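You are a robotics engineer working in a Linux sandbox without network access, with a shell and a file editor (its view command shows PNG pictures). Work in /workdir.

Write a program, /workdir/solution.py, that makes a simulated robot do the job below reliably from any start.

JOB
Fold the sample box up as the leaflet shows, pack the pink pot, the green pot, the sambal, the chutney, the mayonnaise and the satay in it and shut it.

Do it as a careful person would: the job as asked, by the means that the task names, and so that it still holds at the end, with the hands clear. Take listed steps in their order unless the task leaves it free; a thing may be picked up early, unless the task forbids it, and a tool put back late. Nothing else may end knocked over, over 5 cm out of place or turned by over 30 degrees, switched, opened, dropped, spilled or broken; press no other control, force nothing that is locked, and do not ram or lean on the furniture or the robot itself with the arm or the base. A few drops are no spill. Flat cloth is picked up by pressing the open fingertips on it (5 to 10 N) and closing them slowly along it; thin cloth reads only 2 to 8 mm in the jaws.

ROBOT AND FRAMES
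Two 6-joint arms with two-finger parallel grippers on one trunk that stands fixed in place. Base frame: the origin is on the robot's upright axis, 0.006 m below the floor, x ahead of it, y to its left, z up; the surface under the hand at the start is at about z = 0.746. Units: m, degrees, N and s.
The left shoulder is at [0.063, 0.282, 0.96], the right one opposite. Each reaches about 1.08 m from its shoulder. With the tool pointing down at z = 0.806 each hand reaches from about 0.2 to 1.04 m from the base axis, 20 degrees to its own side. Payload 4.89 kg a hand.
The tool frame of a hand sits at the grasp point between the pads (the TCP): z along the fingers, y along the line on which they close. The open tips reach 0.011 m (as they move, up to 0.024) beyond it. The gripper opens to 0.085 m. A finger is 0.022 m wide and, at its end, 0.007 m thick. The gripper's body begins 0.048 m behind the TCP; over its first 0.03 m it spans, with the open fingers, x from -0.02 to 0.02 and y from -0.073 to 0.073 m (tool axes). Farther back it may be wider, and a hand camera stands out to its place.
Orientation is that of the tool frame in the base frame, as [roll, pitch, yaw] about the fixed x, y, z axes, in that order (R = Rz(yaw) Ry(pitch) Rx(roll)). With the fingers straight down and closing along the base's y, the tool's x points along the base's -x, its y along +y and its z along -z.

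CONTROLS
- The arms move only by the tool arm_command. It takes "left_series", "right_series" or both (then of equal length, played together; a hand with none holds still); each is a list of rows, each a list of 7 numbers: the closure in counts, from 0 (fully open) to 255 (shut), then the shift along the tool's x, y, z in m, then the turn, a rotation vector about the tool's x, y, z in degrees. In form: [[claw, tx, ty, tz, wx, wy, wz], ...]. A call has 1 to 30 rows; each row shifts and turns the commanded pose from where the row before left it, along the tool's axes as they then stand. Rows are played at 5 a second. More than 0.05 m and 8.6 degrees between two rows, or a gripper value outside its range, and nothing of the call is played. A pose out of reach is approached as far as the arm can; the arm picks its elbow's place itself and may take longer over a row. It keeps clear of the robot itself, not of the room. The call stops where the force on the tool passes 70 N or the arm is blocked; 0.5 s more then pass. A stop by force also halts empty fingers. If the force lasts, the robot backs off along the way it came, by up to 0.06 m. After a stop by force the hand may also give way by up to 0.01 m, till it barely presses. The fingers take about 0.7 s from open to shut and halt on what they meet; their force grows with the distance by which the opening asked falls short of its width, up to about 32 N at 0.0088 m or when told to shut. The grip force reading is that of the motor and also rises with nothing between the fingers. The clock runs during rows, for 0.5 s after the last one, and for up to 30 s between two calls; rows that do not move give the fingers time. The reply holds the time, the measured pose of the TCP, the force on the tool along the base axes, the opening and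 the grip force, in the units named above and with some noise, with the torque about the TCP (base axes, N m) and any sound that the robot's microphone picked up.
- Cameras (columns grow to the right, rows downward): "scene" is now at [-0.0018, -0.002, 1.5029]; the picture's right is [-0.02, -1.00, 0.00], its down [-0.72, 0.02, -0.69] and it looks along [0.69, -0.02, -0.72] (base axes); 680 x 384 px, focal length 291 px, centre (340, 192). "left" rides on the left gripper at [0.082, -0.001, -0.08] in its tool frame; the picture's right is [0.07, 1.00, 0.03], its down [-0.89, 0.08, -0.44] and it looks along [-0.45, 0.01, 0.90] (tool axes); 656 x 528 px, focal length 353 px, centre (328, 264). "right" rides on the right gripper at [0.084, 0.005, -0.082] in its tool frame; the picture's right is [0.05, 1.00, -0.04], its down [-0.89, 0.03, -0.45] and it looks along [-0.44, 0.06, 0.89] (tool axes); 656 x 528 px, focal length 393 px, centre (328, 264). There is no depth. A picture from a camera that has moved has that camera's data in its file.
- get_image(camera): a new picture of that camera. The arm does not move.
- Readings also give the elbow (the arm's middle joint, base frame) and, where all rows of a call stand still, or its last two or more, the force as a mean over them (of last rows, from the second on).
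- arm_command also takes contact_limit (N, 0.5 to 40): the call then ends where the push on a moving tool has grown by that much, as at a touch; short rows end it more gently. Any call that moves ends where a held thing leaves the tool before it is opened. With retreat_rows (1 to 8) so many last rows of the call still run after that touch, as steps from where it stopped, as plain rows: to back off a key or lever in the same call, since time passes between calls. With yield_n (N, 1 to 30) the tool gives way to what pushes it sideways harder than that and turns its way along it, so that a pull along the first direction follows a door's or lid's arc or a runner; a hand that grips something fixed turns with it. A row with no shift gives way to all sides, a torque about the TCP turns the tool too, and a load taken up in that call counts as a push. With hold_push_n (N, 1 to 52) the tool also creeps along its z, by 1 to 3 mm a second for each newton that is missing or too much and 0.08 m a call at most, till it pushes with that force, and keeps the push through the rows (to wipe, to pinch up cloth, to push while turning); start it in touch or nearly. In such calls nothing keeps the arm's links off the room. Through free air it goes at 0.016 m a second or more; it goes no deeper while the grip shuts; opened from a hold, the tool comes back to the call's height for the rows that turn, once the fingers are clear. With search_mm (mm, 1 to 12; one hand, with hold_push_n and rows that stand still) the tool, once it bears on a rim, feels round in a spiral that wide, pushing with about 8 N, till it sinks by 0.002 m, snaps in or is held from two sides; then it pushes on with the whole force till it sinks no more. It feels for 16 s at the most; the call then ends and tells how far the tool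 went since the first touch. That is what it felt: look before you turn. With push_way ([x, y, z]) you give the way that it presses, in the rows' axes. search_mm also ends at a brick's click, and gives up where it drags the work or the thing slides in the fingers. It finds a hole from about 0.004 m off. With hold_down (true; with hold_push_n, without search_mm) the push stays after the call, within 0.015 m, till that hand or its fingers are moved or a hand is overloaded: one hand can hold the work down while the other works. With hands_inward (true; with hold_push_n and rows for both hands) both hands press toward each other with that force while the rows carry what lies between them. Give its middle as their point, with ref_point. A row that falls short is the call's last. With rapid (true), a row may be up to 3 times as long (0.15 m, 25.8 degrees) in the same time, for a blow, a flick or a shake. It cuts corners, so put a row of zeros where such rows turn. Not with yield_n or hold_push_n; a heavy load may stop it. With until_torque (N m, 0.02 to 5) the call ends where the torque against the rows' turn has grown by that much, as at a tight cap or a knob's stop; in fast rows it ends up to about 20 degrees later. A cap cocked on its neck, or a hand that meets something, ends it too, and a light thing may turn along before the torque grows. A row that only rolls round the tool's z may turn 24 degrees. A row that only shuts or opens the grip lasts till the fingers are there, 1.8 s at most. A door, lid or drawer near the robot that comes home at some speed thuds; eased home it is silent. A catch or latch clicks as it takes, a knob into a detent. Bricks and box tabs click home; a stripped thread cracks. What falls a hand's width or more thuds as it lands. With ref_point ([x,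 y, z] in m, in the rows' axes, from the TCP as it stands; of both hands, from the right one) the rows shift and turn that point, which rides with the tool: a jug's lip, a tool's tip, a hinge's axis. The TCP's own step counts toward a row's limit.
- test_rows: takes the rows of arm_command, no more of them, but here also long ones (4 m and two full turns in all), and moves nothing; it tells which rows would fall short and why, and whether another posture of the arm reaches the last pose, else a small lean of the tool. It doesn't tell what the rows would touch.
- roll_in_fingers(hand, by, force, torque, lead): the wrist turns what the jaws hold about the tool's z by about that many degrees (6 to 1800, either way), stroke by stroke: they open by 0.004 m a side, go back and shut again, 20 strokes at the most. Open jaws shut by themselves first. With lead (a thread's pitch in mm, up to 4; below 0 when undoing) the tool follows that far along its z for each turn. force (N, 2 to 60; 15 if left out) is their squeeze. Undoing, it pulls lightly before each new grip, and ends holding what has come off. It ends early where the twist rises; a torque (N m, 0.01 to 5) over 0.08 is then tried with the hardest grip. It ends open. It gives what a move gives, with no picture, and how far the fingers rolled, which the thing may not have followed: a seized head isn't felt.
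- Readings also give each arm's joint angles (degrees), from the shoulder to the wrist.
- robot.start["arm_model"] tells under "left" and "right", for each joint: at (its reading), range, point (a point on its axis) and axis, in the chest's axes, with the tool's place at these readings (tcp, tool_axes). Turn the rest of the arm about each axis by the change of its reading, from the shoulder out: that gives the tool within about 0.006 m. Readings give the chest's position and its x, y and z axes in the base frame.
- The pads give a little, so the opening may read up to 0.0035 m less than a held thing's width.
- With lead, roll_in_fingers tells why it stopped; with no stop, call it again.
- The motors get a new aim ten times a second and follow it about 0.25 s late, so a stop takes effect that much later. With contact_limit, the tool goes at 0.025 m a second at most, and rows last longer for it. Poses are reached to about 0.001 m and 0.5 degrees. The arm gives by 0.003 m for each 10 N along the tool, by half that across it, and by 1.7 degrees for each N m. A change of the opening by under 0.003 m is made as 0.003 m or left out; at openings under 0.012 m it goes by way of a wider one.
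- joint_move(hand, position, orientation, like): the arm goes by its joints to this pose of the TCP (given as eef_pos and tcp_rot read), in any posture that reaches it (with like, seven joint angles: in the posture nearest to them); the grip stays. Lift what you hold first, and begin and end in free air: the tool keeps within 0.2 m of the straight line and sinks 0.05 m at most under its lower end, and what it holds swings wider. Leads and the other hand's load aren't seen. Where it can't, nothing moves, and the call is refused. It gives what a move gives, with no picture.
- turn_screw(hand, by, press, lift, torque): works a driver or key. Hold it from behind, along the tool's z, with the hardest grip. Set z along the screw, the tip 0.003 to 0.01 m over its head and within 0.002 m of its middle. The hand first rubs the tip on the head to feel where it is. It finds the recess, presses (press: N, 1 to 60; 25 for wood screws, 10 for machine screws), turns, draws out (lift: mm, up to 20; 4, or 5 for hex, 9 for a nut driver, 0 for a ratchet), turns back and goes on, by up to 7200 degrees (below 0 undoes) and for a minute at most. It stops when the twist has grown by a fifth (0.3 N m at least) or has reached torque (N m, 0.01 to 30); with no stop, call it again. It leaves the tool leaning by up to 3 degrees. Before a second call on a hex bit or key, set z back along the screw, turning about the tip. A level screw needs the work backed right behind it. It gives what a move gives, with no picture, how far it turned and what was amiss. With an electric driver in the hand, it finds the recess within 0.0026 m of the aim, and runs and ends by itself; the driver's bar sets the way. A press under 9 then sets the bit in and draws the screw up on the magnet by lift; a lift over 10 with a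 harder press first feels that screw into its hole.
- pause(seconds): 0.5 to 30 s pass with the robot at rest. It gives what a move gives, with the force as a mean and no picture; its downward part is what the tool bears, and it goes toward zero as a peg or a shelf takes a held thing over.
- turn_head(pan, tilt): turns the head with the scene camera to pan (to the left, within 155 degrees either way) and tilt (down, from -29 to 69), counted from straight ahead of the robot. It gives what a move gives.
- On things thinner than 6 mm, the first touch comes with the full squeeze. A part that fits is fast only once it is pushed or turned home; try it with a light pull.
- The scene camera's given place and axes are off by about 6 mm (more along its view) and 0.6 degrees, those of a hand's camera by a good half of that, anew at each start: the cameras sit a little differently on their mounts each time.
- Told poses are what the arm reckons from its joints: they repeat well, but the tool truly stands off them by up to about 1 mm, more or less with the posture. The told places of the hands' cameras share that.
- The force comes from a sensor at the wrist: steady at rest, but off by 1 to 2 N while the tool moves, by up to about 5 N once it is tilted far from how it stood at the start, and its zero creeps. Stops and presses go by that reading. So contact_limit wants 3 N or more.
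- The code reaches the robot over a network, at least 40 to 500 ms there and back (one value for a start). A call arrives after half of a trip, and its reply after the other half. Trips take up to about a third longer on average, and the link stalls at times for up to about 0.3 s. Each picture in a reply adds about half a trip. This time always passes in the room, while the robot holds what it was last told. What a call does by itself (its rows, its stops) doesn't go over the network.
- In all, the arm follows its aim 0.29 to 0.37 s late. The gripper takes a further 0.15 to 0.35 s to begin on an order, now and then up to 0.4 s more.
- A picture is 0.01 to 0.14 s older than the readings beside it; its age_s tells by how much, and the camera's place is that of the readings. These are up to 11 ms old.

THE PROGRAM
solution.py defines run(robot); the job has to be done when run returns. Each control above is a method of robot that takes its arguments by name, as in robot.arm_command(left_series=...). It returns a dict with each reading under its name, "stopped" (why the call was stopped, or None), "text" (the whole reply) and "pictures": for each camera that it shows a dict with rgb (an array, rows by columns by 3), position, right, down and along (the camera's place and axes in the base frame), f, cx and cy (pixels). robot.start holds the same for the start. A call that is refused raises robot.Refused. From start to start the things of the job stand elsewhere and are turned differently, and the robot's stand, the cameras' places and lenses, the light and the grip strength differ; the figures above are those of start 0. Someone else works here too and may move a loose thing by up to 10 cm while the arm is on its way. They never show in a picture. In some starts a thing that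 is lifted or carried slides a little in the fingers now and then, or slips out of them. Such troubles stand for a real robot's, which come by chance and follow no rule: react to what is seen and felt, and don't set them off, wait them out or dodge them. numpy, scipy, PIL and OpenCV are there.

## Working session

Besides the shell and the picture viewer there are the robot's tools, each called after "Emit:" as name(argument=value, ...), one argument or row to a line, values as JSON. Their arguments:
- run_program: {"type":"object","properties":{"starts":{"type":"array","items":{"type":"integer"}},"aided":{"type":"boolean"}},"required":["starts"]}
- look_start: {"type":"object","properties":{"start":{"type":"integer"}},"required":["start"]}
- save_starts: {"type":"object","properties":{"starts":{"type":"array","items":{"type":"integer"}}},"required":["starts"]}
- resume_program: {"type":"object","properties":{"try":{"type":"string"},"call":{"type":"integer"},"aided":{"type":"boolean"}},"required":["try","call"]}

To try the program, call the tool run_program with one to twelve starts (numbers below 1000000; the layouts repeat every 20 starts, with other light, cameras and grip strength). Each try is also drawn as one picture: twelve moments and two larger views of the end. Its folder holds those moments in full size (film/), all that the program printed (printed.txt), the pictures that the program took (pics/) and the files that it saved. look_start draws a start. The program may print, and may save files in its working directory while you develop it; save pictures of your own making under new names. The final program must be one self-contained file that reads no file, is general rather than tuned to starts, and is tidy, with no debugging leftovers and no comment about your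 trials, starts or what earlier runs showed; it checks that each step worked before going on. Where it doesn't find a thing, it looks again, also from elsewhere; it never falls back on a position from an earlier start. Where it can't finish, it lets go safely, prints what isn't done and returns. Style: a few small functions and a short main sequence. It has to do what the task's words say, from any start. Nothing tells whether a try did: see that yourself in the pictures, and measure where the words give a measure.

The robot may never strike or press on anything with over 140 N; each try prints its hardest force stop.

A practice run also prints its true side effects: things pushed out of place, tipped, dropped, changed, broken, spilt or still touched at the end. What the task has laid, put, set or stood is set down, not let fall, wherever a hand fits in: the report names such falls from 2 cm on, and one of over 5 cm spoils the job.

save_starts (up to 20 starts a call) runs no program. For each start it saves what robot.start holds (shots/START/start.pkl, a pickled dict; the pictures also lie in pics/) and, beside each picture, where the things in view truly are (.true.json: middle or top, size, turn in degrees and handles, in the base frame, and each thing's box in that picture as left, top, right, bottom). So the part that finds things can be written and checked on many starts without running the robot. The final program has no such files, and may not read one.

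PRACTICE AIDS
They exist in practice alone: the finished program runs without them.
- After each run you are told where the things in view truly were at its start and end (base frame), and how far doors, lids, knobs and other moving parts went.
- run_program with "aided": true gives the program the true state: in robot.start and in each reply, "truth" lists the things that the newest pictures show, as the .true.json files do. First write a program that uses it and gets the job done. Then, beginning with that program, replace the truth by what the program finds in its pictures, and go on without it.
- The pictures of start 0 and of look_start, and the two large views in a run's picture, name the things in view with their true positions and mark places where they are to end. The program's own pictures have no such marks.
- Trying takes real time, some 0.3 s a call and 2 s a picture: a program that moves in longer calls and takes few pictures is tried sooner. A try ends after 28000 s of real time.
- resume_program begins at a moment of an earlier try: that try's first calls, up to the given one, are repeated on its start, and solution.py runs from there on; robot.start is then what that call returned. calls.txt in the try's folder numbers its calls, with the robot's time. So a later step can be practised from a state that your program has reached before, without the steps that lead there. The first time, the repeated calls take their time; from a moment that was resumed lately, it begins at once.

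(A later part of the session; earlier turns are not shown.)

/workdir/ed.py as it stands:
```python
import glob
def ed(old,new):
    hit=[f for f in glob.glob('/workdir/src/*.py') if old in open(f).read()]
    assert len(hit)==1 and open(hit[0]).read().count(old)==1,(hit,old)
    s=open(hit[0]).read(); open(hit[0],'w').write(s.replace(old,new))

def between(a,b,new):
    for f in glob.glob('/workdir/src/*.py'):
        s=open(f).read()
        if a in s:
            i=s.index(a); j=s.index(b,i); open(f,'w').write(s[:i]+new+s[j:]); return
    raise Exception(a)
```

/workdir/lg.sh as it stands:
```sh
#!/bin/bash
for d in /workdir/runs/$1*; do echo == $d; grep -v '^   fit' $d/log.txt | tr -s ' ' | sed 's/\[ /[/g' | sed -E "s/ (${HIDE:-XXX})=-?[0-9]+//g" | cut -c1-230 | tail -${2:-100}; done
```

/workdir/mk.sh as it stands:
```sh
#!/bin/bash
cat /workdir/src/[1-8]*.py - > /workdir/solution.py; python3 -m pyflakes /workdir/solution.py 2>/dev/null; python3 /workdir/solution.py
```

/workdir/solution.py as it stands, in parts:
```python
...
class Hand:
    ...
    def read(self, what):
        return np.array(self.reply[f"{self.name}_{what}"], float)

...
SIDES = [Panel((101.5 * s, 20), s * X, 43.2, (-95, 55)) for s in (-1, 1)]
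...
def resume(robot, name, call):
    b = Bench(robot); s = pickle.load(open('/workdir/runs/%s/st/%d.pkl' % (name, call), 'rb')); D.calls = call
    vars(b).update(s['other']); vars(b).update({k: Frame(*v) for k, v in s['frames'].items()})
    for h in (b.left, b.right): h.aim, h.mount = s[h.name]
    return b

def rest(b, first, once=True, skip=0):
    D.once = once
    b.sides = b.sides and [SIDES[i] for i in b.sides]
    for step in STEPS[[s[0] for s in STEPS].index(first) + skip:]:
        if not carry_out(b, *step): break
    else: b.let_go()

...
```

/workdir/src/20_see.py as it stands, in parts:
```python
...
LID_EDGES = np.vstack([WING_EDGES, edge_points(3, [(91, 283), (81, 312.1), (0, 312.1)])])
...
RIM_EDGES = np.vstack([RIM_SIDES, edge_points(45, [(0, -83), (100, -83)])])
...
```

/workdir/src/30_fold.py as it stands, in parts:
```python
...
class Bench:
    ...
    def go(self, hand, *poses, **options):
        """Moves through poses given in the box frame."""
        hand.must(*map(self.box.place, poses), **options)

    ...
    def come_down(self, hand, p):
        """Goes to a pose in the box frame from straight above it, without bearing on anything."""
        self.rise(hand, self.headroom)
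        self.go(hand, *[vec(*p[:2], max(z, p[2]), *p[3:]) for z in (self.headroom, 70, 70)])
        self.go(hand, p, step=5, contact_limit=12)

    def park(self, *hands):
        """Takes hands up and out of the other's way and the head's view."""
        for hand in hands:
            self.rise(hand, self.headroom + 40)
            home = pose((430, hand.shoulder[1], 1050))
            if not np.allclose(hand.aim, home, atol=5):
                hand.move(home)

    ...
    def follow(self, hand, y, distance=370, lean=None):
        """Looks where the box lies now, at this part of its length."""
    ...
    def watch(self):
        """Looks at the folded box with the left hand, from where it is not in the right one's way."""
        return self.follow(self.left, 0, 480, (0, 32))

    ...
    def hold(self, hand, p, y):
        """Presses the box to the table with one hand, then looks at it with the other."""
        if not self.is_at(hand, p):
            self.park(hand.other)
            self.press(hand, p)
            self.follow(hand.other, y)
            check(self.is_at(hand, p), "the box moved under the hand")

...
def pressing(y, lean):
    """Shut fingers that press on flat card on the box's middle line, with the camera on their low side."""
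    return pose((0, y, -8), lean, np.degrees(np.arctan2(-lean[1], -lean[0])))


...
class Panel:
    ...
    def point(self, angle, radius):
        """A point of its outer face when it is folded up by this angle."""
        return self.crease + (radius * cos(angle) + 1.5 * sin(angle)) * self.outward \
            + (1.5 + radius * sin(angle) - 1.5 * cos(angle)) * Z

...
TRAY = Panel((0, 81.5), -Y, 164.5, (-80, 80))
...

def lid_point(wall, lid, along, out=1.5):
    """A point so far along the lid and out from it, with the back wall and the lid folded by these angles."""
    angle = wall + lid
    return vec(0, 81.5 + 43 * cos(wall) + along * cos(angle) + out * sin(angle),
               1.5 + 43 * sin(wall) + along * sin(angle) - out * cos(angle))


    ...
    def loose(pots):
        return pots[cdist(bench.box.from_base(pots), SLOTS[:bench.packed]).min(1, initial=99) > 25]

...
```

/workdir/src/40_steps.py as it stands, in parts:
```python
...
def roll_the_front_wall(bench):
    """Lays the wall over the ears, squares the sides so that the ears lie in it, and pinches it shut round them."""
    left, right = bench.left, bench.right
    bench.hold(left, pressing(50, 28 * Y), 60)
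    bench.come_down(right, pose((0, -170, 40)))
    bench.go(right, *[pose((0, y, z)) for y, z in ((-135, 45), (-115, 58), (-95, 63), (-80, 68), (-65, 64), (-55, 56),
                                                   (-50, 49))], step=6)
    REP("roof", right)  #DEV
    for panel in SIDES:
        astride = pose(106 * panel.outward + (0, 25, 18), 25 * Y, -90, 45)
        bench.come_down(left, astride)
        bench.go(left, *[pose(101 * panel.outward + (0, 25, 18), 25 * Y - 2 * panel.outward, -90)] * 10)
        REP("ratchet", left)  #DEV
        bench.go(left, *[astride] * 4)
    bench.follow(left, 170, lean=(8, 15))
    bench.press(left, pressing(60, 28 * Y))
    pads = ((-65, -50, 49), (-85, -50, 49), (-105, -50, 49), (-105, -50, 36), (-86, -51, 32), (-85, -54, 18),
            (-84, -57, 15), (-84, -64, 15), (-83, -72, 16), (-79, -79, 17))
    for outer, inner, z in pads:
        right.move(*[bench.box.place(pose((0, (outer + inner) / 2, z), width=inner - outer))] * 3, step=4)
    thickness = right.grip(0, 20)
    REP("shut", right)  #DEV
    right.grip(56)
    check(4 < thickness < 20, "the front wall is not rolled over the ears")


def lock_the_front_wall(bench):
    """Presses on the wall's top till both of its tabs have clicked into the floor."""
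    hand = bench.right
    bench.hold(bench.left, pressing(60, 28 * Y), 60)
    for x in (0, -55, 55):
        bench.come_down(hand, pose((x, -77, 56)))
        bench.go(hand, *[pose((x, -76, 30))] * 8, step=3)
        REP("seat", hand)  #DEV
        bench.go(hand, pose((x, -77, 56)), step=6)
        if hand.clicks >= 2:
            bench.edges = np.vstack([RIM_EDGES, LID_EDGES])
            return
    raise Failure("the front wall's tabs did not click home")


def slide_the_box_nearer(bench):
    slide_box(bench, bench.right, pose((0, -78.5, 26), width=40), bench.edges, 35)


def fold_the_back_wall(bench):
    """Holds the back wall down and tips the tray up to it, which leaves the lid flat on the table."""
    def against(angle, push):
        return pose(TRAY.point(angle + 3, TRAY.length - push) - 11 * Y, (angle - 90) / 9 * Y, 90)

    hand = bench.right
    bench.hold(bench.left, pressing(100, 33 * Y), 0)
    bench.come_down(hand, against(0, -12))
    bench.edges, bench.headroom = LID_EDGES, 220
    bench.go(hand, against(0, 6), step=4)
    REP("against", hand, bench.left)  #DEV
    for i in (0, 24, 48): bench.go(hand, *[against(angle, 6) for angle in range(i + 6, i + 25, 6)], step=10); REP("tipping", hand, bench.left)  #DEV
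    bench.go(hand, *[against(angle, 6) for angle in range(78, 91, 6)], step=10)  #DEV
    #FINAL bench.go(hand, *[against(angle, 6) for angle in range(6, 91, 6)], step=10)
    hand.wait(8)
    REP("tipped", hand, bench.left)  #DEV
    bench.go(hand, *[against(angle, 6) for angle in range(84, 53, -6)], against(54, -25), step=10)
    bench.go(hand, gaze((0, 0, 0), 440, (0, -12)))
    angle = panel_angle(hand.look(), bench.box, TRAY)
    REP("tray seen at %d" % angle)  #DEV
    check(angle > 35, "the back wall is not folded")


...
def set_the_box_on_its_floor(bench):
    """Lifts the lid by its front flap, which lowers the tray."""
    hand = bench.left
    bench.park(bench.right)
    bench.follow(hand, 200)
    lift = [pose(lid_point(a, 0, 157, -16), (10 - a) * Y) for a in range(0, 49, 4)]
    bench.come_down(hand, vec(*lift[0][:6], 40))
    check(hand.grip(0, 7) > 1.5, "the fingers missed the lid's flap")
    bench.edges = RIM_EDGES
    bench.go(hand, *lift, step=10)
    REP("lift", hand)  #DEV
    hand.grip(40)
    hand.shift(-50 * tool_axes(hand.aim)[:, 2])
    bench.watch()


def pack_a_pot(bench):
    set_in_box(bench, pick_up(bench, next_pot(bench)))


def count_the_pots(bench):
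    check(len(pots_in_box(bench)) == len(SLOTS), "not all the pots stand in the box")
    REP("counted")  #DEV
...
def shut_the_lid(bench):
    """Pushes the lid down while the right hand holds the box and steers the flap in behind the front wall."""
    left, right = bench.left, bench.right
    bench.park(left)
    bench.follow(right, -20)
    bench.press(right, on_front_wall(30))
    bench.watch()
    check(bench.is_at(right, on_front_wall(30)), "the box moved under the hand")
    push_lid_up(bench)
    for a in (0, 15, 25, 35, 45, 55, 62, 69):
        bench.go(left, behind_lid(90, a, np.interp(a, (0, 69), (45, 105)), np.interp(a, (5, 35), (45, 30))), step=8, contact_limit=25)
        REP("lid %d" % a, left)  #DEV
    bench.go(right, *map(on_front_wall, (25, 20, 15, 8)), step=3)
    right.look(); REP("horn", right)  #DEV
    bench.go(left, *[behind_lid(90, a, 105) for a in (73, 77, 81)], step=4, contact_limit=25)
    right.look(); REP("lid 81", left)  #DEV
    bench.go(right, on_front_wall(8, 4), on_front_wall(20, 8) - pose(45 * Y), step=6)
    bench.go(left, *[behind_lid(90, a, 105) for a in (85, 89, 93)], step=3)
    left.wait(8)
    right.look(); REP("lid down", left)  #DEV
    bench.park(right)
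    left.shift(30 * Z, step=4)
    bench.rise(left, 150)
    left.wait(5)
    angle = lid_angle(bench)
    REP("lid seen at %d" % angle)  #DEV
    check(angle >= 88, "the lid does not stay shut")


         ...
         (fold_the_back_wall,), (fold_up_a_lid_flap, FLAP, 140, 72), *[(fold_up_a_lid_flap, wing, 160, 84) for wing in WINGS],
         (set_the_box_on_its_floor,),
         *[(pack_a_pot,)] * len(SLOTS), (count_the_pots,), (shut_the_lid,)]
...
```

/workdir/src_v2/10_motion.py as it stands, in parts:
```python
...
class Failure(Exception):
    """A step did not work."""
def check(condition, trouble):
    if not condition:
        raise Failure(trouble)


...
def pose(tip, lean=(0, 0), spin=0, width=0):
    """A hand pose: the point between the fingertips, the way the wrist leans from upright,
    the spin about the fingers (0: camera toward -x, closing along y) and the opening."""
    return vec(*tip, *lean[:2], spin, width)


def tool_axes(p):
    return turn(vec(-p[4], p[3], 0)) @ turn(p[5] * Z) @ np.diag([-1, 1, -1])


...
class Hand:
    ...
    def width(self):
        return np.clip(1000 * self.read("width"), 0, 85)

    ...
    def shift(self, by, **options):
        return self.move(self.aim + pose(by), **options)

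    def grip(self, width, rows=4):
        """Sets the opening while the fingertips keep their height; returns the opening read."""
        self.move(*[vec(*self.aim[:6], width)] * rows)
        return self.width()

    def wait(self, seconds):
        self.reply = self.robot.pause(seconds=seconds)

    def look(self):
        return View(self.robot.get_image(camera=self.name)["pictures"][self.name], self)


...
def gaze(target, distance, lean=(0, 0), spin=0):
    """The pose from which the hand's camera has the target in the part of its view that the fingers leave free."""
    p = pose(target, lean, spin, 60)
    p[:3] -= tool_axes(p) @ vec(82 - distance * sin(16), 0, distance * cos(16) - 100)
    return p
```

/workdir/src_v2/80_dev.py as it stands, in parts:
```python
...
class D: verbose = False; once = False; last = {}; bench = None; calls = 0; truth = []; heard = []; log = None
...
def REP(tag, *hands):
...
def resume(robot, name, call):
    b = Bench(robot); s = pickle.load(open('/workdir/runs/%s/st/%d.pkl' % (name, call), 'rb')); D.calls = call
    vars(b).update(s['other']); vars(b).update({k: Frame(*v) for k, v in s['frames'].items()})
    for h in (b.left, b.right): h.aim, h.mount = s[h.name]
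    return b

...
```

```bash
cd /workdir && grep -a '^249' runs/041_start5/log.txt | cut -c1-1200; sed -n '238,256p' runs/041_start5/calls.txt; cat runs/023_start6/printed.txt | tail -30 | cut -c1-260
```

```text
249 lift l[ -2 207 154] w2.7 F[ 0 -2  0]  e[-1 -2  0] BW=46 LBE=85 LF=82 RBE=85 stops so far: 1, the hardest at 83 N stopped in row 12 (left hand): the force on the tool passed its limit at 83 N (the readings are from after the stop) (hand on the other arm); the commanded pose is now the measured one left hand out of reach, approached as far as the arm can: row 5 (row 5: the arm would meet the other arm; short by 0.004 m and 1.0 degrees) stops so far: 1, the hardest at 83 N stops so far: 1, the hardest at 83 N stops so far: 1, the hardest at 83 N stops so far: 1, the hardest at 83 N stops so far: 1, the hardest at 83 N stops so far: 1, the hardest at 83 N stops so far: 1, the hardest at 83 N
238 685.3 s arm_command
239 688.8 s arm_command
240 689.1 s get_image
241 692.3 s arm_command
242 694.2 s arm_command
243 699.5 s arm_command
244 700.6 s arm_command
245 700.8 s get_image
246 704.6 s arm_command
247 707.7 s arm_command
248 710.9 s arm_command
249 717.7 s arm_command
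250 719.5 s arm_command
251 720.7 s arm_command
252 721.8 s arm_command
253 724.8 s arm_command
254 725.0 s get_image
255 727.0 s arm_command
hold r[ -0.1 -80.6  45.5] F[-4.6 -2.6  8.9] LLW=92 LF=85 RLW=94 box [0.2 1.  2. ] y9 t0
pinch 3.2 l[ -0.1 279.9  20.1] F[-0.  -2.6  0.8] LLW=92 LF=84 RLW=94 box [0.2 1.  2. ] y9 t0
lift l[ -0.6 191.5 167.3] F[-1.   0.8  0. ] BW=38 LLW=92 L=15 LF=87 RLW=94 box [1.1 0.8 3. ] y9 t1
lower l[  0.3 264.3  81. ] F[0.6 0.8 0.8] BW=17 LLW=92 L=2 LF=84 RLW=94 box [1.1 0.8 1. ] y9 t0
rel l[ -0.2 253.1 129.8] F[-0.2 -0.4 -0.3] BW=11 LLW=92 L=-1 LF=84 RLW=94 box [1.1 0.8 1. ] y9 t0
up l[  0.3  81.8 173.6] F[-0.1  0.7  0. ] r[  0.8 -81.5  45. ] F[-2.  -4.   8.3] BW=85 LLW=92 L=11 LF=84 RLW=94 box [1.1 0.8 3. ] y9 t1
be30 l[  0.   41.2 130.9] F[-0.2  1.9  1.6] r[  0.7 -81.4  44.6] F[-2.2 -3.   8.4] BW=91 LLW=92 L=29 LF=84 RLW=94 box [1.1 0.8 2. ] y9 t0
be55 l[  0.6   7.2 100.8] F[-0.9  1.2  1.5] r[  0.7 -81.4  44.6] F[-2.2 -3.4  8.2] BW=91 LLW=92 L=54 LF=84 RLW=94 box [1.1 0.8 2. ] y9 t0
be65 l[ 0.6 -2.4 84.9] F[-0.3  1.3  1.1] r[  0.7 -81.4  44.6] F[-2.3 -3.6  8.4] BW=91 LLW=92 L=66 LF=84 RLW=94 box [1.1 0.8 1. ] y9 t0
be69 l[ 0.8 -5.5 78.5] F[-0.6  1.7  1.2] r[  0.7 -81.4  44.6] F[-2.3 -3.1  8.2] BW=91 LLW=92 L=70 LF=84 RLW=94 box [1.1 0.8 1. ] y9 t0
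horn l[ 0.6 -5.2 78.6] F[-0.8  1.   2.5] r[  0.6 -80.9  45.6] F[-0.1 -3.9 11.6] BW=90 LLW=92 L=70 LF=94 RLW=94 box [1.1 0.8 1. ] y9 t0
be73 l[ 0.6 -7.5 71.8] F[-0.6  1.9  3.4] r[  0.7 -80.8  45.5] F[-0.8 -4.  12. ] BW=91 LLW=92 L=75 LF=100 RLW=94 box [1.1 0.8 1. ] y9 t0
be77 l[ 0.6 -9.3 64.8] F[-0.3  2.   2.7] r[  0.7 -80.8  45.5] F[-1.1 -3.7 12.2] BW=91 LLW=92 L=80 LF=99 RLW=94 box [1.1 0.8 1. ] y9 t0
be81 l[  0.4 -10.6  58.8] F[-0.5  2.8  5.8] r[  0.7 -81.1  45.6] F[-1.2 -4.5 12.5] BW=91 LLW=92 L=84 LF=101 RLW=94 box [1.1 0.8 1. ] y9 t0
R off l[  0.  -11.   56.8] F[-0.4  0.6  1.3] BW=91 LLW=92 L=86 LF=94 RLW=94 box [1.1 0.8 1. ] y9 t0
be85 l[  0.4 -11.9  50.4] F[-0.8  0.4  3.5] r[  -0.3 -127.2   35.8] F[-0.3 -0.9 -1.9] BW=91 LLW=92 L=90 LF=90 RLW=94 box [1.1 0.8 1. ] y9 t0
be88 l[  0.7 -12.1  47.4] F[-1.8  3.2 11.5] r[  -0.5 -127.1   35.9] F[-0.2 -0.8 -2.5] BW=91 LLW=92 L=92 LF=88 RLW=94 box [1.1 0.8 1. ] y9 t0
be90 l[  0.7 -12.1  47.3] F[-3.4  3.1 18.8] r[  -0.6 -127.2   36. ] F[-0.4 -0.8 -2.3] BW=91 LLW=92 L=92 LF=88 RLW=94 box [1.1 0.8 1. ] y9 t0
be92 l[  0.7 -12.1  47.2] F[-5.4  3.  28.9] r[  -0.7 -127.    36.1] F[-0.4 -0.6 -2.4] BW=91 LLW=92 L=92 LF=88 RLW=94 box [1.1 0.8 1. ] y9 t0
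off l[  0.4   1.4 129.2] F[-0.3  0.2 -0.1] BW=90 LLW=92 L=92 LF=88 RLW=94 box [1.1 0.8 2. ] y9 t0
later  BW=90 LLW=92 L=92 LF=88 RLW=94 box [1.1 0.8 2. ] y9 t0
```

View /workdir/runs/041_start5/film.png

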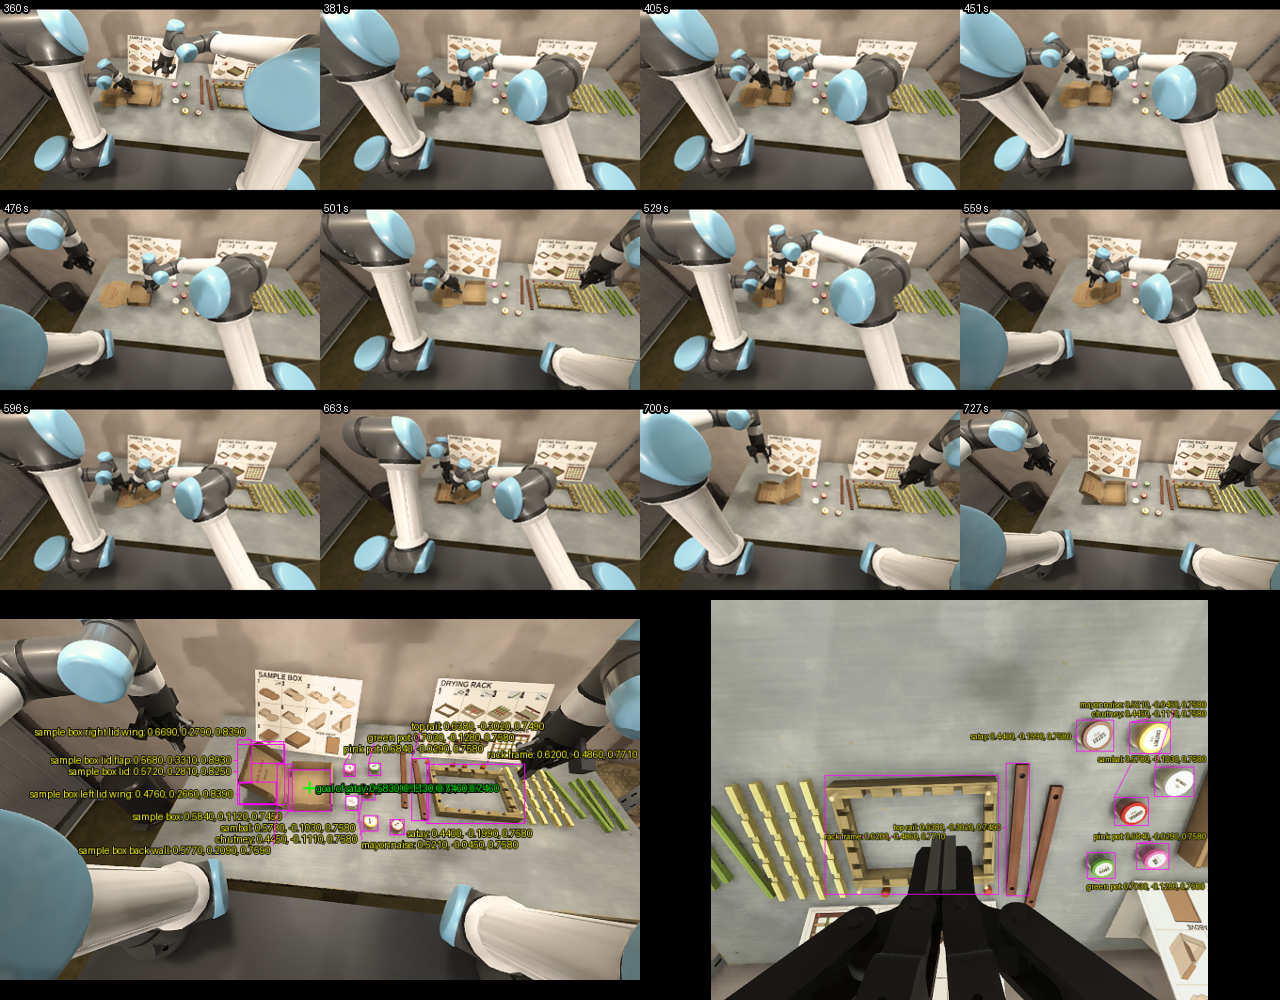

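```bash
cd /workdir && python3 - <<'E'
from ed import ed, between
ed('''        """Takes hands up and out of the other's way and the head's view."""
        for hand in hands:
''','''        """Takes hands, the upper one first, out of the other's way and the head's view."""
        for hand in sorted(hands, key=lambda hand: -hand.aim[2]):
''')
ed('''                hand.grip(min(85, hand.width() + 14))
            self.park(hand)
''','''                hand.grip(min(85, hand.width() + 14))
        self.park(self.left, self.right)
''')
ed('''    bench.park(bench.right)
    bench.follow(hand, 200)''','''    bench.park(bench.left, bench.right)
    bench.follow(hand, 200)''')
ed("and 'mean' not in l]","and 'mean' not in l and 'stops so far' not in l]")
E
./mk.sh <<'E'
def W(tag,*h):
    t={k['name']:k.get('now') for k in D.truth}
    REP(tag+' %s'%[t.get('sample box '+n) for n in ('front wall','wall top','inner wall','left front ear','left side')],*h)
def run(robot):
    b=resume(robot,"040_start5",178); r=b.right
    def against(angle, push, up=3):
        return pose(TRAY.point(angle + up, TRAY.length - push) - 11 * Y, (angle - 90) / 9 * Y, 90)
    def seat(t):
        b.come_down(r, pose((0, -77, 56)))
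        for z in (46,42,38,34,30):
            b.go(r, pose((0, -76, z)), step=3); W('seat',r)
        r.wait(t); b.go(r, pose((0, -77, 56)), step=6); W('off')
    b.hold(b.left, pressing(100, 33 * Y), 0); W('start')
    b.come_down(r, against(0, -12))
    b.go(r, against(0, 6), step=4); W('push',r); r.wait(6); W('later',r)
    b.go(r, against(0, -12), step=4); W('off',r)
    seat(1)
    b.come_down(r, against(0, -12, 1))
    b.go(r, against(0, 3, 1), step=4); W('push',r)
    b.go(r, *[against(a, 3, 1) for a in (3,6)], step=6); W('6',r); r.wait(6); W('later',r)
    for i in (6,30,54):
        b.go(r, *[against(a, 3, 1) for a in range(i+6,i+25,6)], step=10); W('tip',r); r.wait(4); W('later',r)
    b.go(r, *[against(a, 3, 1) for a in range(72,-1,-6)], step=10); W('down',r)
E
```

```text
(no output)
```

Emit:
resume_program(
  try="040_start5",
  call=178,
  aided=true,
)

```text
start 5: the program crashed; ended at 504 s after 5 calls; force stops 0; side effects: sample box back is still touched; picture: runs/042_start5/film.png
truly, at the start (base frame, m): sample box middle [0.565, 0.196, 0.745], turned 73.0 degrees; pink pot middle [0.684, -0.029, 0.758], turned -136.0 degrees; sample box inside top [0.563, 0.197, 0.746], turned 73.0 degrees; green pot middle [0.703, -0.128, 0.758], turned -59.0 degrees; sambal middle [0.578, -0.103, 0.758], turned -49.0 degrees; chutney middle [0.445, -0.111, 0.758], turned 6.0 degrees; mayonnaise middle [0.521, -0.045, 0.758], turned 61.0 degrees; satay middle [0.44, -0.199, 0.758], turned -51.0 degrees; peg cap middle [0.775, -0.353, 0.751], turned 104.0 degrees; sample box front wall middle [0.663, 0.166, 0.745], turned to -0.0 degrees (shut 90.0, open 0.0); leaflet middle [0.874, 0.166, 0.876], turned -95.0 degrees; sample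 box wall top middle [0.687, 0.158, 0.745], turned to -0.0 degrees (shut 90.0, open 0.0); sample box inner wall middle [0.71, 0.151, 0.745], turned to 0.0 degrees (shut 90.0, open 0.0); sample box right front ear middle [0.701, 0.283, 0.745], turned to -0.0 degrees (shut 90.0, open 0.0); peg cap middle [0.769, -0.455, 0.751], turned 91.0 degrees; top rail middle [0.638, -0.302, 0.749], turned 0.0 degrees
truly, at the end (base frame, m): sample box middle [0.586, 0.113, 0.745], turned 4.0 degrees; pink pot middle [0.684, -0.029, 0.758], turned -136.0 degrees; sample box inside top [0.586, 0.115, 0.746], turned 4.0 degrees; green pot middle [0.703, -0.128, 0.758], turned -59.0 degrees; sambal middle [0.578, -0.103, 0.758], turned -49.0 degrees; chutney middle [0.445, -0.111, 0.758], turned 6.0 degrees; mayonnaise middle [0.521, -0.045, 0.758], turned 61.0 degrees; satay middle [0.44, -0.199, 0.758], turned -51.0 degrees; sample box back wall middle [0.579, 0.216, 0.745], turned to -0.0 degrees (shut 90.0, open 0.0); sample box right back ear middle [0.658, 0.201, 0.766], turned to 78.4 degrees (shut 90.0, open 0.0); sample box left back ear middle [0.502, 0.19, 0.766], turned to 78.2 degrees (shut 90.0, open 0.0); sample box lid middle [0.572, 0.314, 0.745], turned to 0.2 degrees (shut 90.0, open 0.0); sample box right lid wing middle [0.684, 0.325, 0.745], turned to 0.0 degrees (shut 90.0, open 0.0); sample box left lid wing middle [0.458, 0.308, 0.745], turned to 0.0 degrees (shut 90.0, open 0.0); sample box right side middle [0.688, 0.12, 0.766], turned to 89.1 degrees (shut 90.0, open 0.0); sample box left side middle [0.484, 0.106, 0.766], turned to 89.1 degrees (shut 90.0, open 0.0)
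truly, parts that move: sample box front wall turns from 90 (shut) to 0 (open) degrees: -0 at the start, -0 to 89.3 on the way, 89.3 at the end; sample box wall top turns from 90 (shut) to 0 (open) degrees: -0 at the start, -0 to 88.3 on the way, 88.3 at the end; sample box inner wall turns from 90 (shut) to 0 (open) degrees: 0 at the start, 0 to 90.8 on the way, 90.8 at the end; sample box right front ear turns from 90 (shut) to 0 (open) degrees: -0 at the start, -0 to -0 on the way, -0 at the end; sample box left side turns from 90 (shut) to 0 (open) degrees: 89.1 at the start, 89.1 to 89.1 on the way, 89.1 at the end; sample box left front ear turns from 90 (shut) to 0 (open) degrees: 89.5 at the start, 89.5 to 89.5 on the way, 89.5 at the end; sample box left back ear turns from 90 (shut) to 0 (open) degrees: 78.2 at the start, 78.2 to 78.2 on the way, 78.2 at the end; sample box right side turns from 90 (shut) to 0 (open) degrees: 89.1 at the start, 89.1 to 89.1 on the way, 89.1 at the end
Traceback (most recent call last):
  File "solution.py", line 1035, in run
    b.hold(b.left, pressing(100, 33 * Y), 0); W('start')
    ~~~~~~^^^^^^^^^^^^^^^^^^^^^^^^^^^^^^^^^^
  File "solution.py", line 451, in hold
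    self.press(hand, p)
    ~~~~~~~~~~^^^^^^^^^
  File "solution.py", line 445, in press
    REP("hold", hand)  #DEV
    ~~~^^^^^^^^^^^^^^
  File "solution.py", line 993, in REP
    D.heard = []; os.makedirs('st', exist_ok=True); pickle.dump(state(), open('st/%d.pkl' % D.calls, 'wb'))
                                                                ~~~~~^^
  File "solution.py", line 981, in state
    return dict(box=b.box and (b.box.origin.copy(), b.box.yaw), other={k: [SIDES.index(x) for x in v] if k == 'sides' else v for k, v in vars(b).items() if isinstance(v, (np.ndarray, float, int, list))},
                                                                           ~~~~~~~~~~~^^^
ValueError: 1 is not in list
```

```bash
cd /workdir && ./lg.sh 042 100
```

```text
== /workdir/runs/042_start5
183 hold l[1 101 8] w0.0 F[1 -1 38] e[0 0 0] LBE=78 LS=89 RBE=78 RS=89
```

```bash
cd /workdir && python3 - <<'E'
from ed import ed
ed("    b.sides = b.sides and [SIDES[i] for i in b.sides]\n","")
ed("    for h in (b.left, b.right): h.aim, h.mount = s[h.name]\n","    for h in (b.left, b.right): h.aim, h.mount = s[h.name]\n    b.sides = b.sides and [SIDES[i] for i in b.sides]\n")
s=open('solution.py').read(); open('/tmp/exp.py','w').write(s[s.index('def W(tag'):])
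E
./mk.sh < /tmp/exp.py
```

```text
(no output)
```

Emit:
resume_program(
  try="040_start5",
  call=178,
  aided=true,
)

```text
start 5: the program ran to its end; ended at 594 s after 35 calls; force stops 0; side effects: sample box front is still touched; sample box back is still touched; picture: runs/043_start5/film.png
truly, at the start (base frame, m): sample box middle [0.565, 0.196, 0.745], turned 73.0 degrees; pink pot middle [0.684, -0.029, 0.758], turned -136.0 degrees; sample box inside top [0.563, 0.197, 0.746], turned 73.0 degrees; green pot middle [0.703, -0.128, 0.758], turned -59.0 degrees; sambal middle [0.578, -0.103, 0.758], turned -49.0 degrees; chutney middle [0.445, -0.111, 0.758], turned 6.0 degrees; mayonnaise middle [0.521, -0.045, 0.758], turned 61.0 degrees; satay middle [0.44, -0.199, 0.758], turned -51.0 degrees; peg cap middle [0.775, -0.353, 0.751], turned 104.0 degrees; sample box front wall middle [0.663, 0.166, 0.745], turned to -0.0 degrees (shut 90.0, open 0.0); leaflet middle [0.874, 0.166, 0.876], turned -95.0 degrees; sample box wall top middle [0.687, 0.158, 0.745], turned to -0.0 degrees (shut 90.0, open 0.0); sample box inner wall middle [0.71, 0.151, 0.745], turned to 0.0 degrees (shut 90.0, open 0.0); sample box right front ear middle [0.701, 0.283, 0.745], turned to -0.0 degrees (shut 90.0, open 0.0); peg cap middle [0.769, -0.455, 0.751], turned 91.0 degrees; top rail middle [0.638, -0.302, 0.749], turned 0.0 degrees
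truly, at the end (base frame, m): sample box middle [0.586, 0.114, 0.745], turned 4.0 degrees; pink pot middle [0.684, -0.029, 0.758], turned -136.0 degrees; sample box inside top [0.586, 0.116, 0.746], turned 4.0 degrees; sambal middle [0.578, -0.103, 0.758], turned -49.0 degrees; chutney middle [0.445, -0.111, 0.758], turned 6.0 degrees; mayonnaise middle [0.521, -0.045, 0.758], turned 61.0 degrees; satay middle [0.44, -0.199, 0.758], turned -51.0 degrees; sample box front wall middle [0.593, 0.033, 0.766], turned to 89.5 degrees (shut 90.0, open 0.0); sample box inner wall middle [0.592, 0.04, 0.768], turned to 99.5 degrees (shut 90.0, open 0.0); sample box wall top middle [0.592, 0.036, 0.788], turned to 79.3 degrees (shut 90.0, open 0.0); sample box back wall middle [0.578, 0.217, 0.745], turned to -0.0 degrees (shut 90.0, open 0.0); sample box right back ear middle [0.658, 0.203, 0.767], turned to 78.2 degrees (shut 90.0, open 0.0); sample box left back ear middle [0.502, 0.191, 0.767], turned to 78.1 degrees (shut 90.0, open 0.0); sample box lid middle [0.571, 0.315, 0.746], turned to 0.7 degrees (shut 90.0, open 0.0); sample box left side middle [0.485, 0.106, 0.766], turned to 88.4 degrees (shut 90.0, open 0.0); sample box right side middle [0.688, 0.122, 0.766], turned to 88.4 degrees (shut 90.0, open 0.0)
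truly, parts that move: sample box front wall turns from 90 (shut) to 0 (open) degrees: -0 at the start, -0 to 90.6 on the way, 89.5 at the end; sample box wall top turns from 90 (shut) to 0 (open) degrees: -0 at the start, -0 to 89.7 on the way, 79.3 at the end; sample box inner wall turns from 90 (shut) to 0 (open) degrees: 0 at the start, 0 to 99.6 on the way, 99.5 at the end; sample box right front ear turns from 90 (shut) to 0 (open) degrees: -0 at the start, -0 to -0 on the way, -0 at the end; sample box left side turns from 90 (shut) to 0 (open) degrees: 89.1 at the start, 88.4 to 89.2 on the way, 88.4 at the end; sample box left front ear turns from 90 (shut) to 0 (open) degrees: 89.5 at the start, 89.5 to 89.5 on the way, 89.5 at the end; sample box left back ear turns from 90 (shut) to 0 (open) degrees: 78.2 at the start, 78.1 to 87.9 on the way, 78.1 at the end; sample box right side turns from 90 (shut) to 0 (open) degrees: 89.1 at the start, 88.2 to 89.1 on the way, 88.4 at the end
```

```bash
cd /workdir && ./lg.sh 043 100
```

```text
== /workdir/runs/043_start5
183 hold l[1 101 8] w0.0 F[1 -1 38] e[0 0 0] LBE=78 LS=89 RBE=78 RS=89
185 start [None, None, None, None, 89.1] e[0 0 0]
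188 push [90.6, 88.2, 90.8, None, 89.1] r[1 -92 10] w0.0 F[-1 -14 3] e[1 1 0] FW=91 IW=91 WT=88
189 later [90.6, 88.2, 90.8, None, 89.1] r[1 -92 10] w0.0 F[0 -13 3] e[1 1 0]
190 off [89.3, 88.2, 90.8, None, None] r[0 -106 10] w0.0 F[0 1 1] e[1 1 0] FW=89
194 seat [89.3, 88.2, 90.8, None, 89.1] r[0 -76 46] w0.0 F[0 0 1] e[1 1 0]
195 seat [89.3, 88.2, 90.8, None, 89.1] r[1 -76 45] w0.0 F[0 0 7] e[1 1 0]
196 seat [89.5, 88.2, 90.8, None, 89.1] r[1 -76 45] w0.0 F[-2 -1 14] e[1 1 0]
197 seat [90.6, 88.2, 90.8, None, 89.1] r[1 -75 45] w0.0 F[-4 0 22] e[1 1 0] FW=91
198 seat [90.6, 89.5, 89.5, None, 89.1] r[1 -75 45] w0.0 F[-6 -1 31] e[1 1 0] IW=90 WT=90
200 off [89.3, 89.7, 89.3, None, 89.2] e[1 1 0] FW=89
204 push [89.3, 89.7, 89.3, None, 89.2] r[0 -92 3] w0.0 F[0 -6 1] e[1 1 0]
205 6 [89.3, 89.7, 89.3, None, 89.2] r[0 -91 19] w0.0 F[-1 -4 0] e[1 1 0] TILT5 BW=6
206 later [89.3, 89.7, 89.3, None, 89.2] r[0 -91 19] w0.0 F[-1 -4 0] e[1 1 0] TILT6
207 tip [89.4, 82.1, 96.9, None, None] r[0 -71 83] w0.0 F[0 -5 0] e[1 9 0] TILT25 BW=25 IW=97 WT=82
208 later [89.4, 82.1, 96.9, None, None] r[0 -70 84] w0.0 F[-2 -4 2] e[1 9 0] TILT26 LBE=80 RBE=80
209 tip [89.5, 79.3, 99.6, None, None] r[0 -25 134] w0.0 F[-1 -3 3] e[1 29 0] TILT49 BW=49 IW=100 LBE=85 RBE=85 WT=79
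210 later [89.5, 79.3, 99.6, None, None] r[0 -25 134] w0.0 F[0 -3 3] e[1 29 0] TILT49
211 tip [89.5, 79.3, 99.6, None, None] r[0 38 162] w0.0 F[-2 -2 4] e[1 59 0] TILT73 BW=73 LBE=88 RBE=88
212 later [89.5, 79.3, 99.6, None, None] r[0 38 162] w0.0 F[-2 -2 4] e[1 59 0] TILT73
213 down [89.5, 79.3, 99.5, None, 88.4] r[1 -93 3] w0.0 F[1 -4 4] e[1 1 0] BW=-0 LBE=78 RBE=78
```

```bash
cd /workdir && python3 - <<'E'
from ed import ed, between
between('def lock_the_front_wall', 'def slide_the_box_nearer', '''def lock_the_front_wall(bench):
    """Presses on the wall's top till both of its tabs have clicked into the floor."""
    bench.hold(bench.left, pressing(60, 28 * Y), 60)
    for x in (0, -55, 55):
        seat_front_wall(bench, x)
        if bench.right.clicks >= 2:
            bench.edges = np.vstack([RIM_EDGES, LID_EDGES])
            return
    raise Failure("the front wall's tabs did not click home")


''')
ed('def lid_point(', '''def seat_front_wall(bench, x=0):
    above = pose((x, -77, 56))
    bench.come_down(bench.right, above)
    bench.go(bench.right, *[pose((x, -76, 30))] * 8, step=3)
    REP("seat", bench.right)  #DEV
    bench.go(bench.right, above, step=6)


def lid_point(''')
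between('    def against(angle, push):', '    bench.go(hand, gaze((0, 0, 0), 440', '''    def against(angle, push=5):
        return pose(TRAY.point(angle + 2, TRAY.length - push) - 11 * Y, (angle - 90) / 9 * Y, 90)

    hand = bench.right
    bench.hold(bench.left, pressing(100, 33 * Y), 0)
    bench.come_down(hand, against(0, -12))
    bench.edges, bench.headroom = LID_EDGES, 190
    bench.go(hand, against(0), step=4)
    bench.go(hand, *map(against, range(3, 94, 6)), step=10)
    hand.wait(8)
    REP("tipped", hand, bench.left)  #DEV
    bench.go(hand, *map(against, range(87, 38, -6)), against(39, -25), step=10)
''')
ed('check(angle > 35, "the back wall','check(angle > 28, "the back wall')
ed("for a in range(0, 49, 4)]","for a in range(0, 45, 4)]")
ed('''    hand.shift(-50 * tool_axes(hand.aim)[:, 2])
    bench.watch()

''','''    hand.shift(-50 * tool_axes(hand.aim)[:, 2])


def press_the_front_wall_home(bench):
    """Tipping the tray may have shaken the tabs loose."""
    bench.watch()
    seat_front_wall(bench)
    bench.park(bench.right)

''')
ed("(set_the_box_on_its_floor,),","(set_the_box_on_its_floor,), (press_the_front_wall_home,),")
ed('''    left.wait(8)
    right.look(); REP("lid down", left)  #DEV
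''','''    right.look(); REP("lid down", left)  #DEV
    bench.headroom = 110
    seat_front_wall(bench)
''')
ed('''    left, right = bench.left, bench.right
    bench.park(left)
    bench.follow(right, -20)''','''    left, right, bench.headroom = bench.left, bench.right, 220
    bench.park(left)
    bench.follow(right, -20)''')
E
./mk.sh <<'E'
D.once=True
E
```

```text
(no output)
```

Emit:
run_program(
  starts=[3,13],
  aided=true,
)

```text
start 3: the program ran to its end; ended at 1067 s after 425 calls; force stops 0; side effects: none; picture: runs/044_start3/film.png
truly, at the start (base frame, m): sample box middle [0.676, 0.171, 0.749], turned 0.0 degrees; pink pot middle [0.977, -0.02, 0.763], turned 19.0 degrees; sample box inside top [0.675, 0.173, 0.75], turned 0.0 degrees; green pot middle [0.78, -0.132, 0.763], turned -2.0 degrees; sambal middle [0.629, -0.135, 0.763], turned 170.0 degrees; chutney middle [0.583, -0.085, 0.763], turned 143.0 degrees; mayonnaise middle [0.849, -0.045, 0.763], turned 54.0 degrees; satay middle [0.88, -0.142, 0.763], turned 133.0 degrees; sample box back wall middle [0.675, 0.274, 0.749], turned to -0.0 degrees (shut 90.0, open 0.0); sample box left back ear middle [0.552, 0.273, 0.749], turned to 0.0 degrees (shut 90.0, open 0.0); sample box left side middle [0.552, 0.17, 0.749], turned to 0.0 degrees (shut 90.0, open 0.0); sample box lid middle [0.674, 0.372, 0.749], turned to 0.0 degrees (shut 90.0, open 0.0); sample box right back ear middle [0.798, 0.274, 0.749], turned to 0.0 degrees (shut 90.0, open 0.0); sample box right side middle [0.799, 0.172, 0.749], turned to 0.0 degrees (shut 90.0, open 0.0); sample box front wall middle [0.676, 0.068, 0.749], turned to -0.0 degrees (shut 90.0, open 0.0); sample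 box left lid wing middle [0.561, 0.374, 0.749], turned to 0.0 degrees (shut 90.0, open 0.0)
truly, at the end (base frame, m): sample box inside top [0.59, 0.114, 0.75], turned 6.0 degrees; sample box back wall middle [0.582, 0.193, 0.771], turned to 90.0 degrees (shut 90.0, open 0.0); sample box left lid wing middle [0.494, 0.106, 0.772], turned to 93.1 degrees (shut 90.0, open 0.0); sample box left side middle [0.489, 0.102, 0.771], turned to 89.4 degrees (shut 90.0, open 0.0); sample box lid middle [0.589, 0.117, 0.789], turned to 92.4 degrees (shut 90.0, open 0.0)
truly, parts that move: sample box back wall turns from 90 (shut) to 0 (open) degrees: -0 at the start, -0.1 to 91.7 on the way, 90 at the end; sample box left back ear turns from 90 (shut) to 0 (open) degrees: 0 at the start, -9.4 to 153.8 on the way, 89.6 at the end; sample box left side turns from 90 (shut) to 0 (open) degrees: 0 at the start, 0 to 138.8 on the way, 89.4 at the end; sample box lid turns from 90 (shut) to 0 (open) degrees: 0 at the start, -0.5 to 92.4 on the way, 92.4 at the end; sample box right back ear turns from 90 (shut) to 0 (open) degrees: 0 at the start, -2.3 to 154.7 on the way, 89.6 at the end; sample box right side turns from 90 (shut) to 0 (open) degrees: 0 at the start, 0 to 135.5 on the way, 89.3 at the end; sample box front wall turns from 90 (shut) to 0 (open) degrees: -0 at the start, -0 to 92.7 on the way, 89.3 at the end; sample box left lid wing turns from 90 (shut) to 0 (open) degrees: 0 at the start, 0 to 156.6 on the way, 93.1 at the end

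start 13: the program ran to its end; ended at 288 s after 104 calls; force stops 0; side effects: none; picture: runs/044_start13/film.png
truly, at the start (base frame, m): sample box middle [0.638, 0.249, 0.745], turned 94.0 degrees; pink pot middle [0.762, -0.037, 0.759], turned 158.0 degrees; sample box inside top [0.637, 0.249, 0.747], turned 94.0 degrees; green pot middle [0.691, 0.063, 0.759], turned -131.0 degrees; sambal middle [0.632, -0.017, 0.759], turned -57.0 degrees; chutney middle [0.558, -0.014, 0.759], turned -93.0 degrees; mayonnaise middle [0.903, -0.082, 0.759], turned 78.0 degrees; satay middle [0.883, -0.16, 0.759], turned -134.0 degrees; top rail middle [0.635, -0.244, 0.75], turned -11.0 degrees; top rail middle [0.67, -0.155, 0.75], turned -15.0 degrees; sample box right back ear middle [0.528, 0.366, 0.745], turned to 0.0 degrees (shut 90.0, open 0.0); sample box right lid wing middle [0.427, 0.35, 0.745], turned to 0.0 degrees (shut 90.0, open 0.0); sample box back wall middle [0.535, 0.243, 0.745], turned to -0.0 degrees (shut 90.0, open 0.0); sample box lid middle [0.437, 0.237, 0.745], turned to 0.0 degrees (shut 90.0, open 0.0); sample box right side middle [0.631, 0.372, 0.745], turned to 0.0 degrees (shut 90.0, open 0.0); sample box lid flap middle [0.344, 0.231, 0.745], turned to 0.0 degrees (shut 90.0, open 0.0)
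truly, at the end (base frame, m): sample box middle [0.63, 0.306, 0.746], turned -2.0 degrees; pink pot middle [0.762, -0.037, 0.759], turned 158.0 degrees; sample box inside top [0.63, 0.307, 0.747], turned -2.0 degrees; green pot middle [0.691, 0.063, 0.759], turned -131.0 degrees; sambal middle [0.632, -0.017, 0.759], turned -57.0 degrees; chutney middle [0.558, -0.014, 0.759], turned -93.0 degrees; mayonnaise middle [0.903, -0.082, 0.759], turned 78.0 degrees; satay middle [0.883, -0.16, 0.759], turned -134.0 degrees; sample box left back ear middle [0.511, 0.413, 0.746], turned to 0.3 degrees (shut 90.0, open 0.0); sample box left lid wing middle [0.525, 0.514, 0.746], turned to 0.1 degrees (shut 90.0, open 0.0); sample box left side middle [0.507, 0.311, 0.746], turned to 0.0 degrees (shut 90.0, open 0.0); rack frame middle [0.605, -0.442, 0.772], turned -105.0 degrees; sample box back wall middle [0.634, 0.409, 0.746], turned to -0.0 degrees (shut 90.0, open 0.0); sample box lid middle [0.638, 0.507, 0.745], turned to 0.0 degrees (shut 90.0, open 0.0); sample box left front ear middle [0.502, 0.205, 0.746], turned to 0.0 degrees (shut 90.0, open 0.0); top rail middle [0.635, -0.244, 0.75], turned -11.0 degrees
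truly, parts that move: sample box right back ear turns from 90 (shut) to 0 (open) degrees: 0 at the start, -3.5 to 0 on the way, -1.2 at the end; sample box right lid wing turns from 90 (shut) to 0 (open) degrees: 0 at the start, 0 to 0 on the way, 0 at the end; sample box back wall turns from 90 (shut) to 0 (open) degrees: -0 at the start, -0.1 to -0 on the way, -0 at the end; sample box lid turns from 90 (shut) to 0 (open) degrees: 0 at the start, 0 to 0 on the way, 0 at the end; sample box right side turns from 90 (shut) to 0 (open) degrees: 0 at the start, 0 to 136.1 on the way, 80.1 at the end; sample box lid flap turns from 90 (shut) to 0 (open) degrees: 0 at the start, 0 to 0 on the way, 0 at the end; sample box front wall turns from 90 (shut) to 0 (open) degrees: -0 at the start, -0 to 0.1 on the way, 0.1 at the end; sample box left side turns from 90 (shut) to 0 (open) degrees: 0 at the start, 0 to 0 on the way, 0 at the end
fold up a side: the card does not stay up
Not done: fold up a side, fold in a back ear, fold in a back ear, fold in a front ear, fold in a front ear, crease the front wall, roll the front wall, lock the front wall, slide the box nearer, fold the back wall, fold up a lid flap, fold up a lid flap, fold up a lid flap, set the box on its floor, press the front wall home, pack a pot, pack a pot, pack a pot, pack a pot, pack a pot, pack a pot, count the pots, shut the lid
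```

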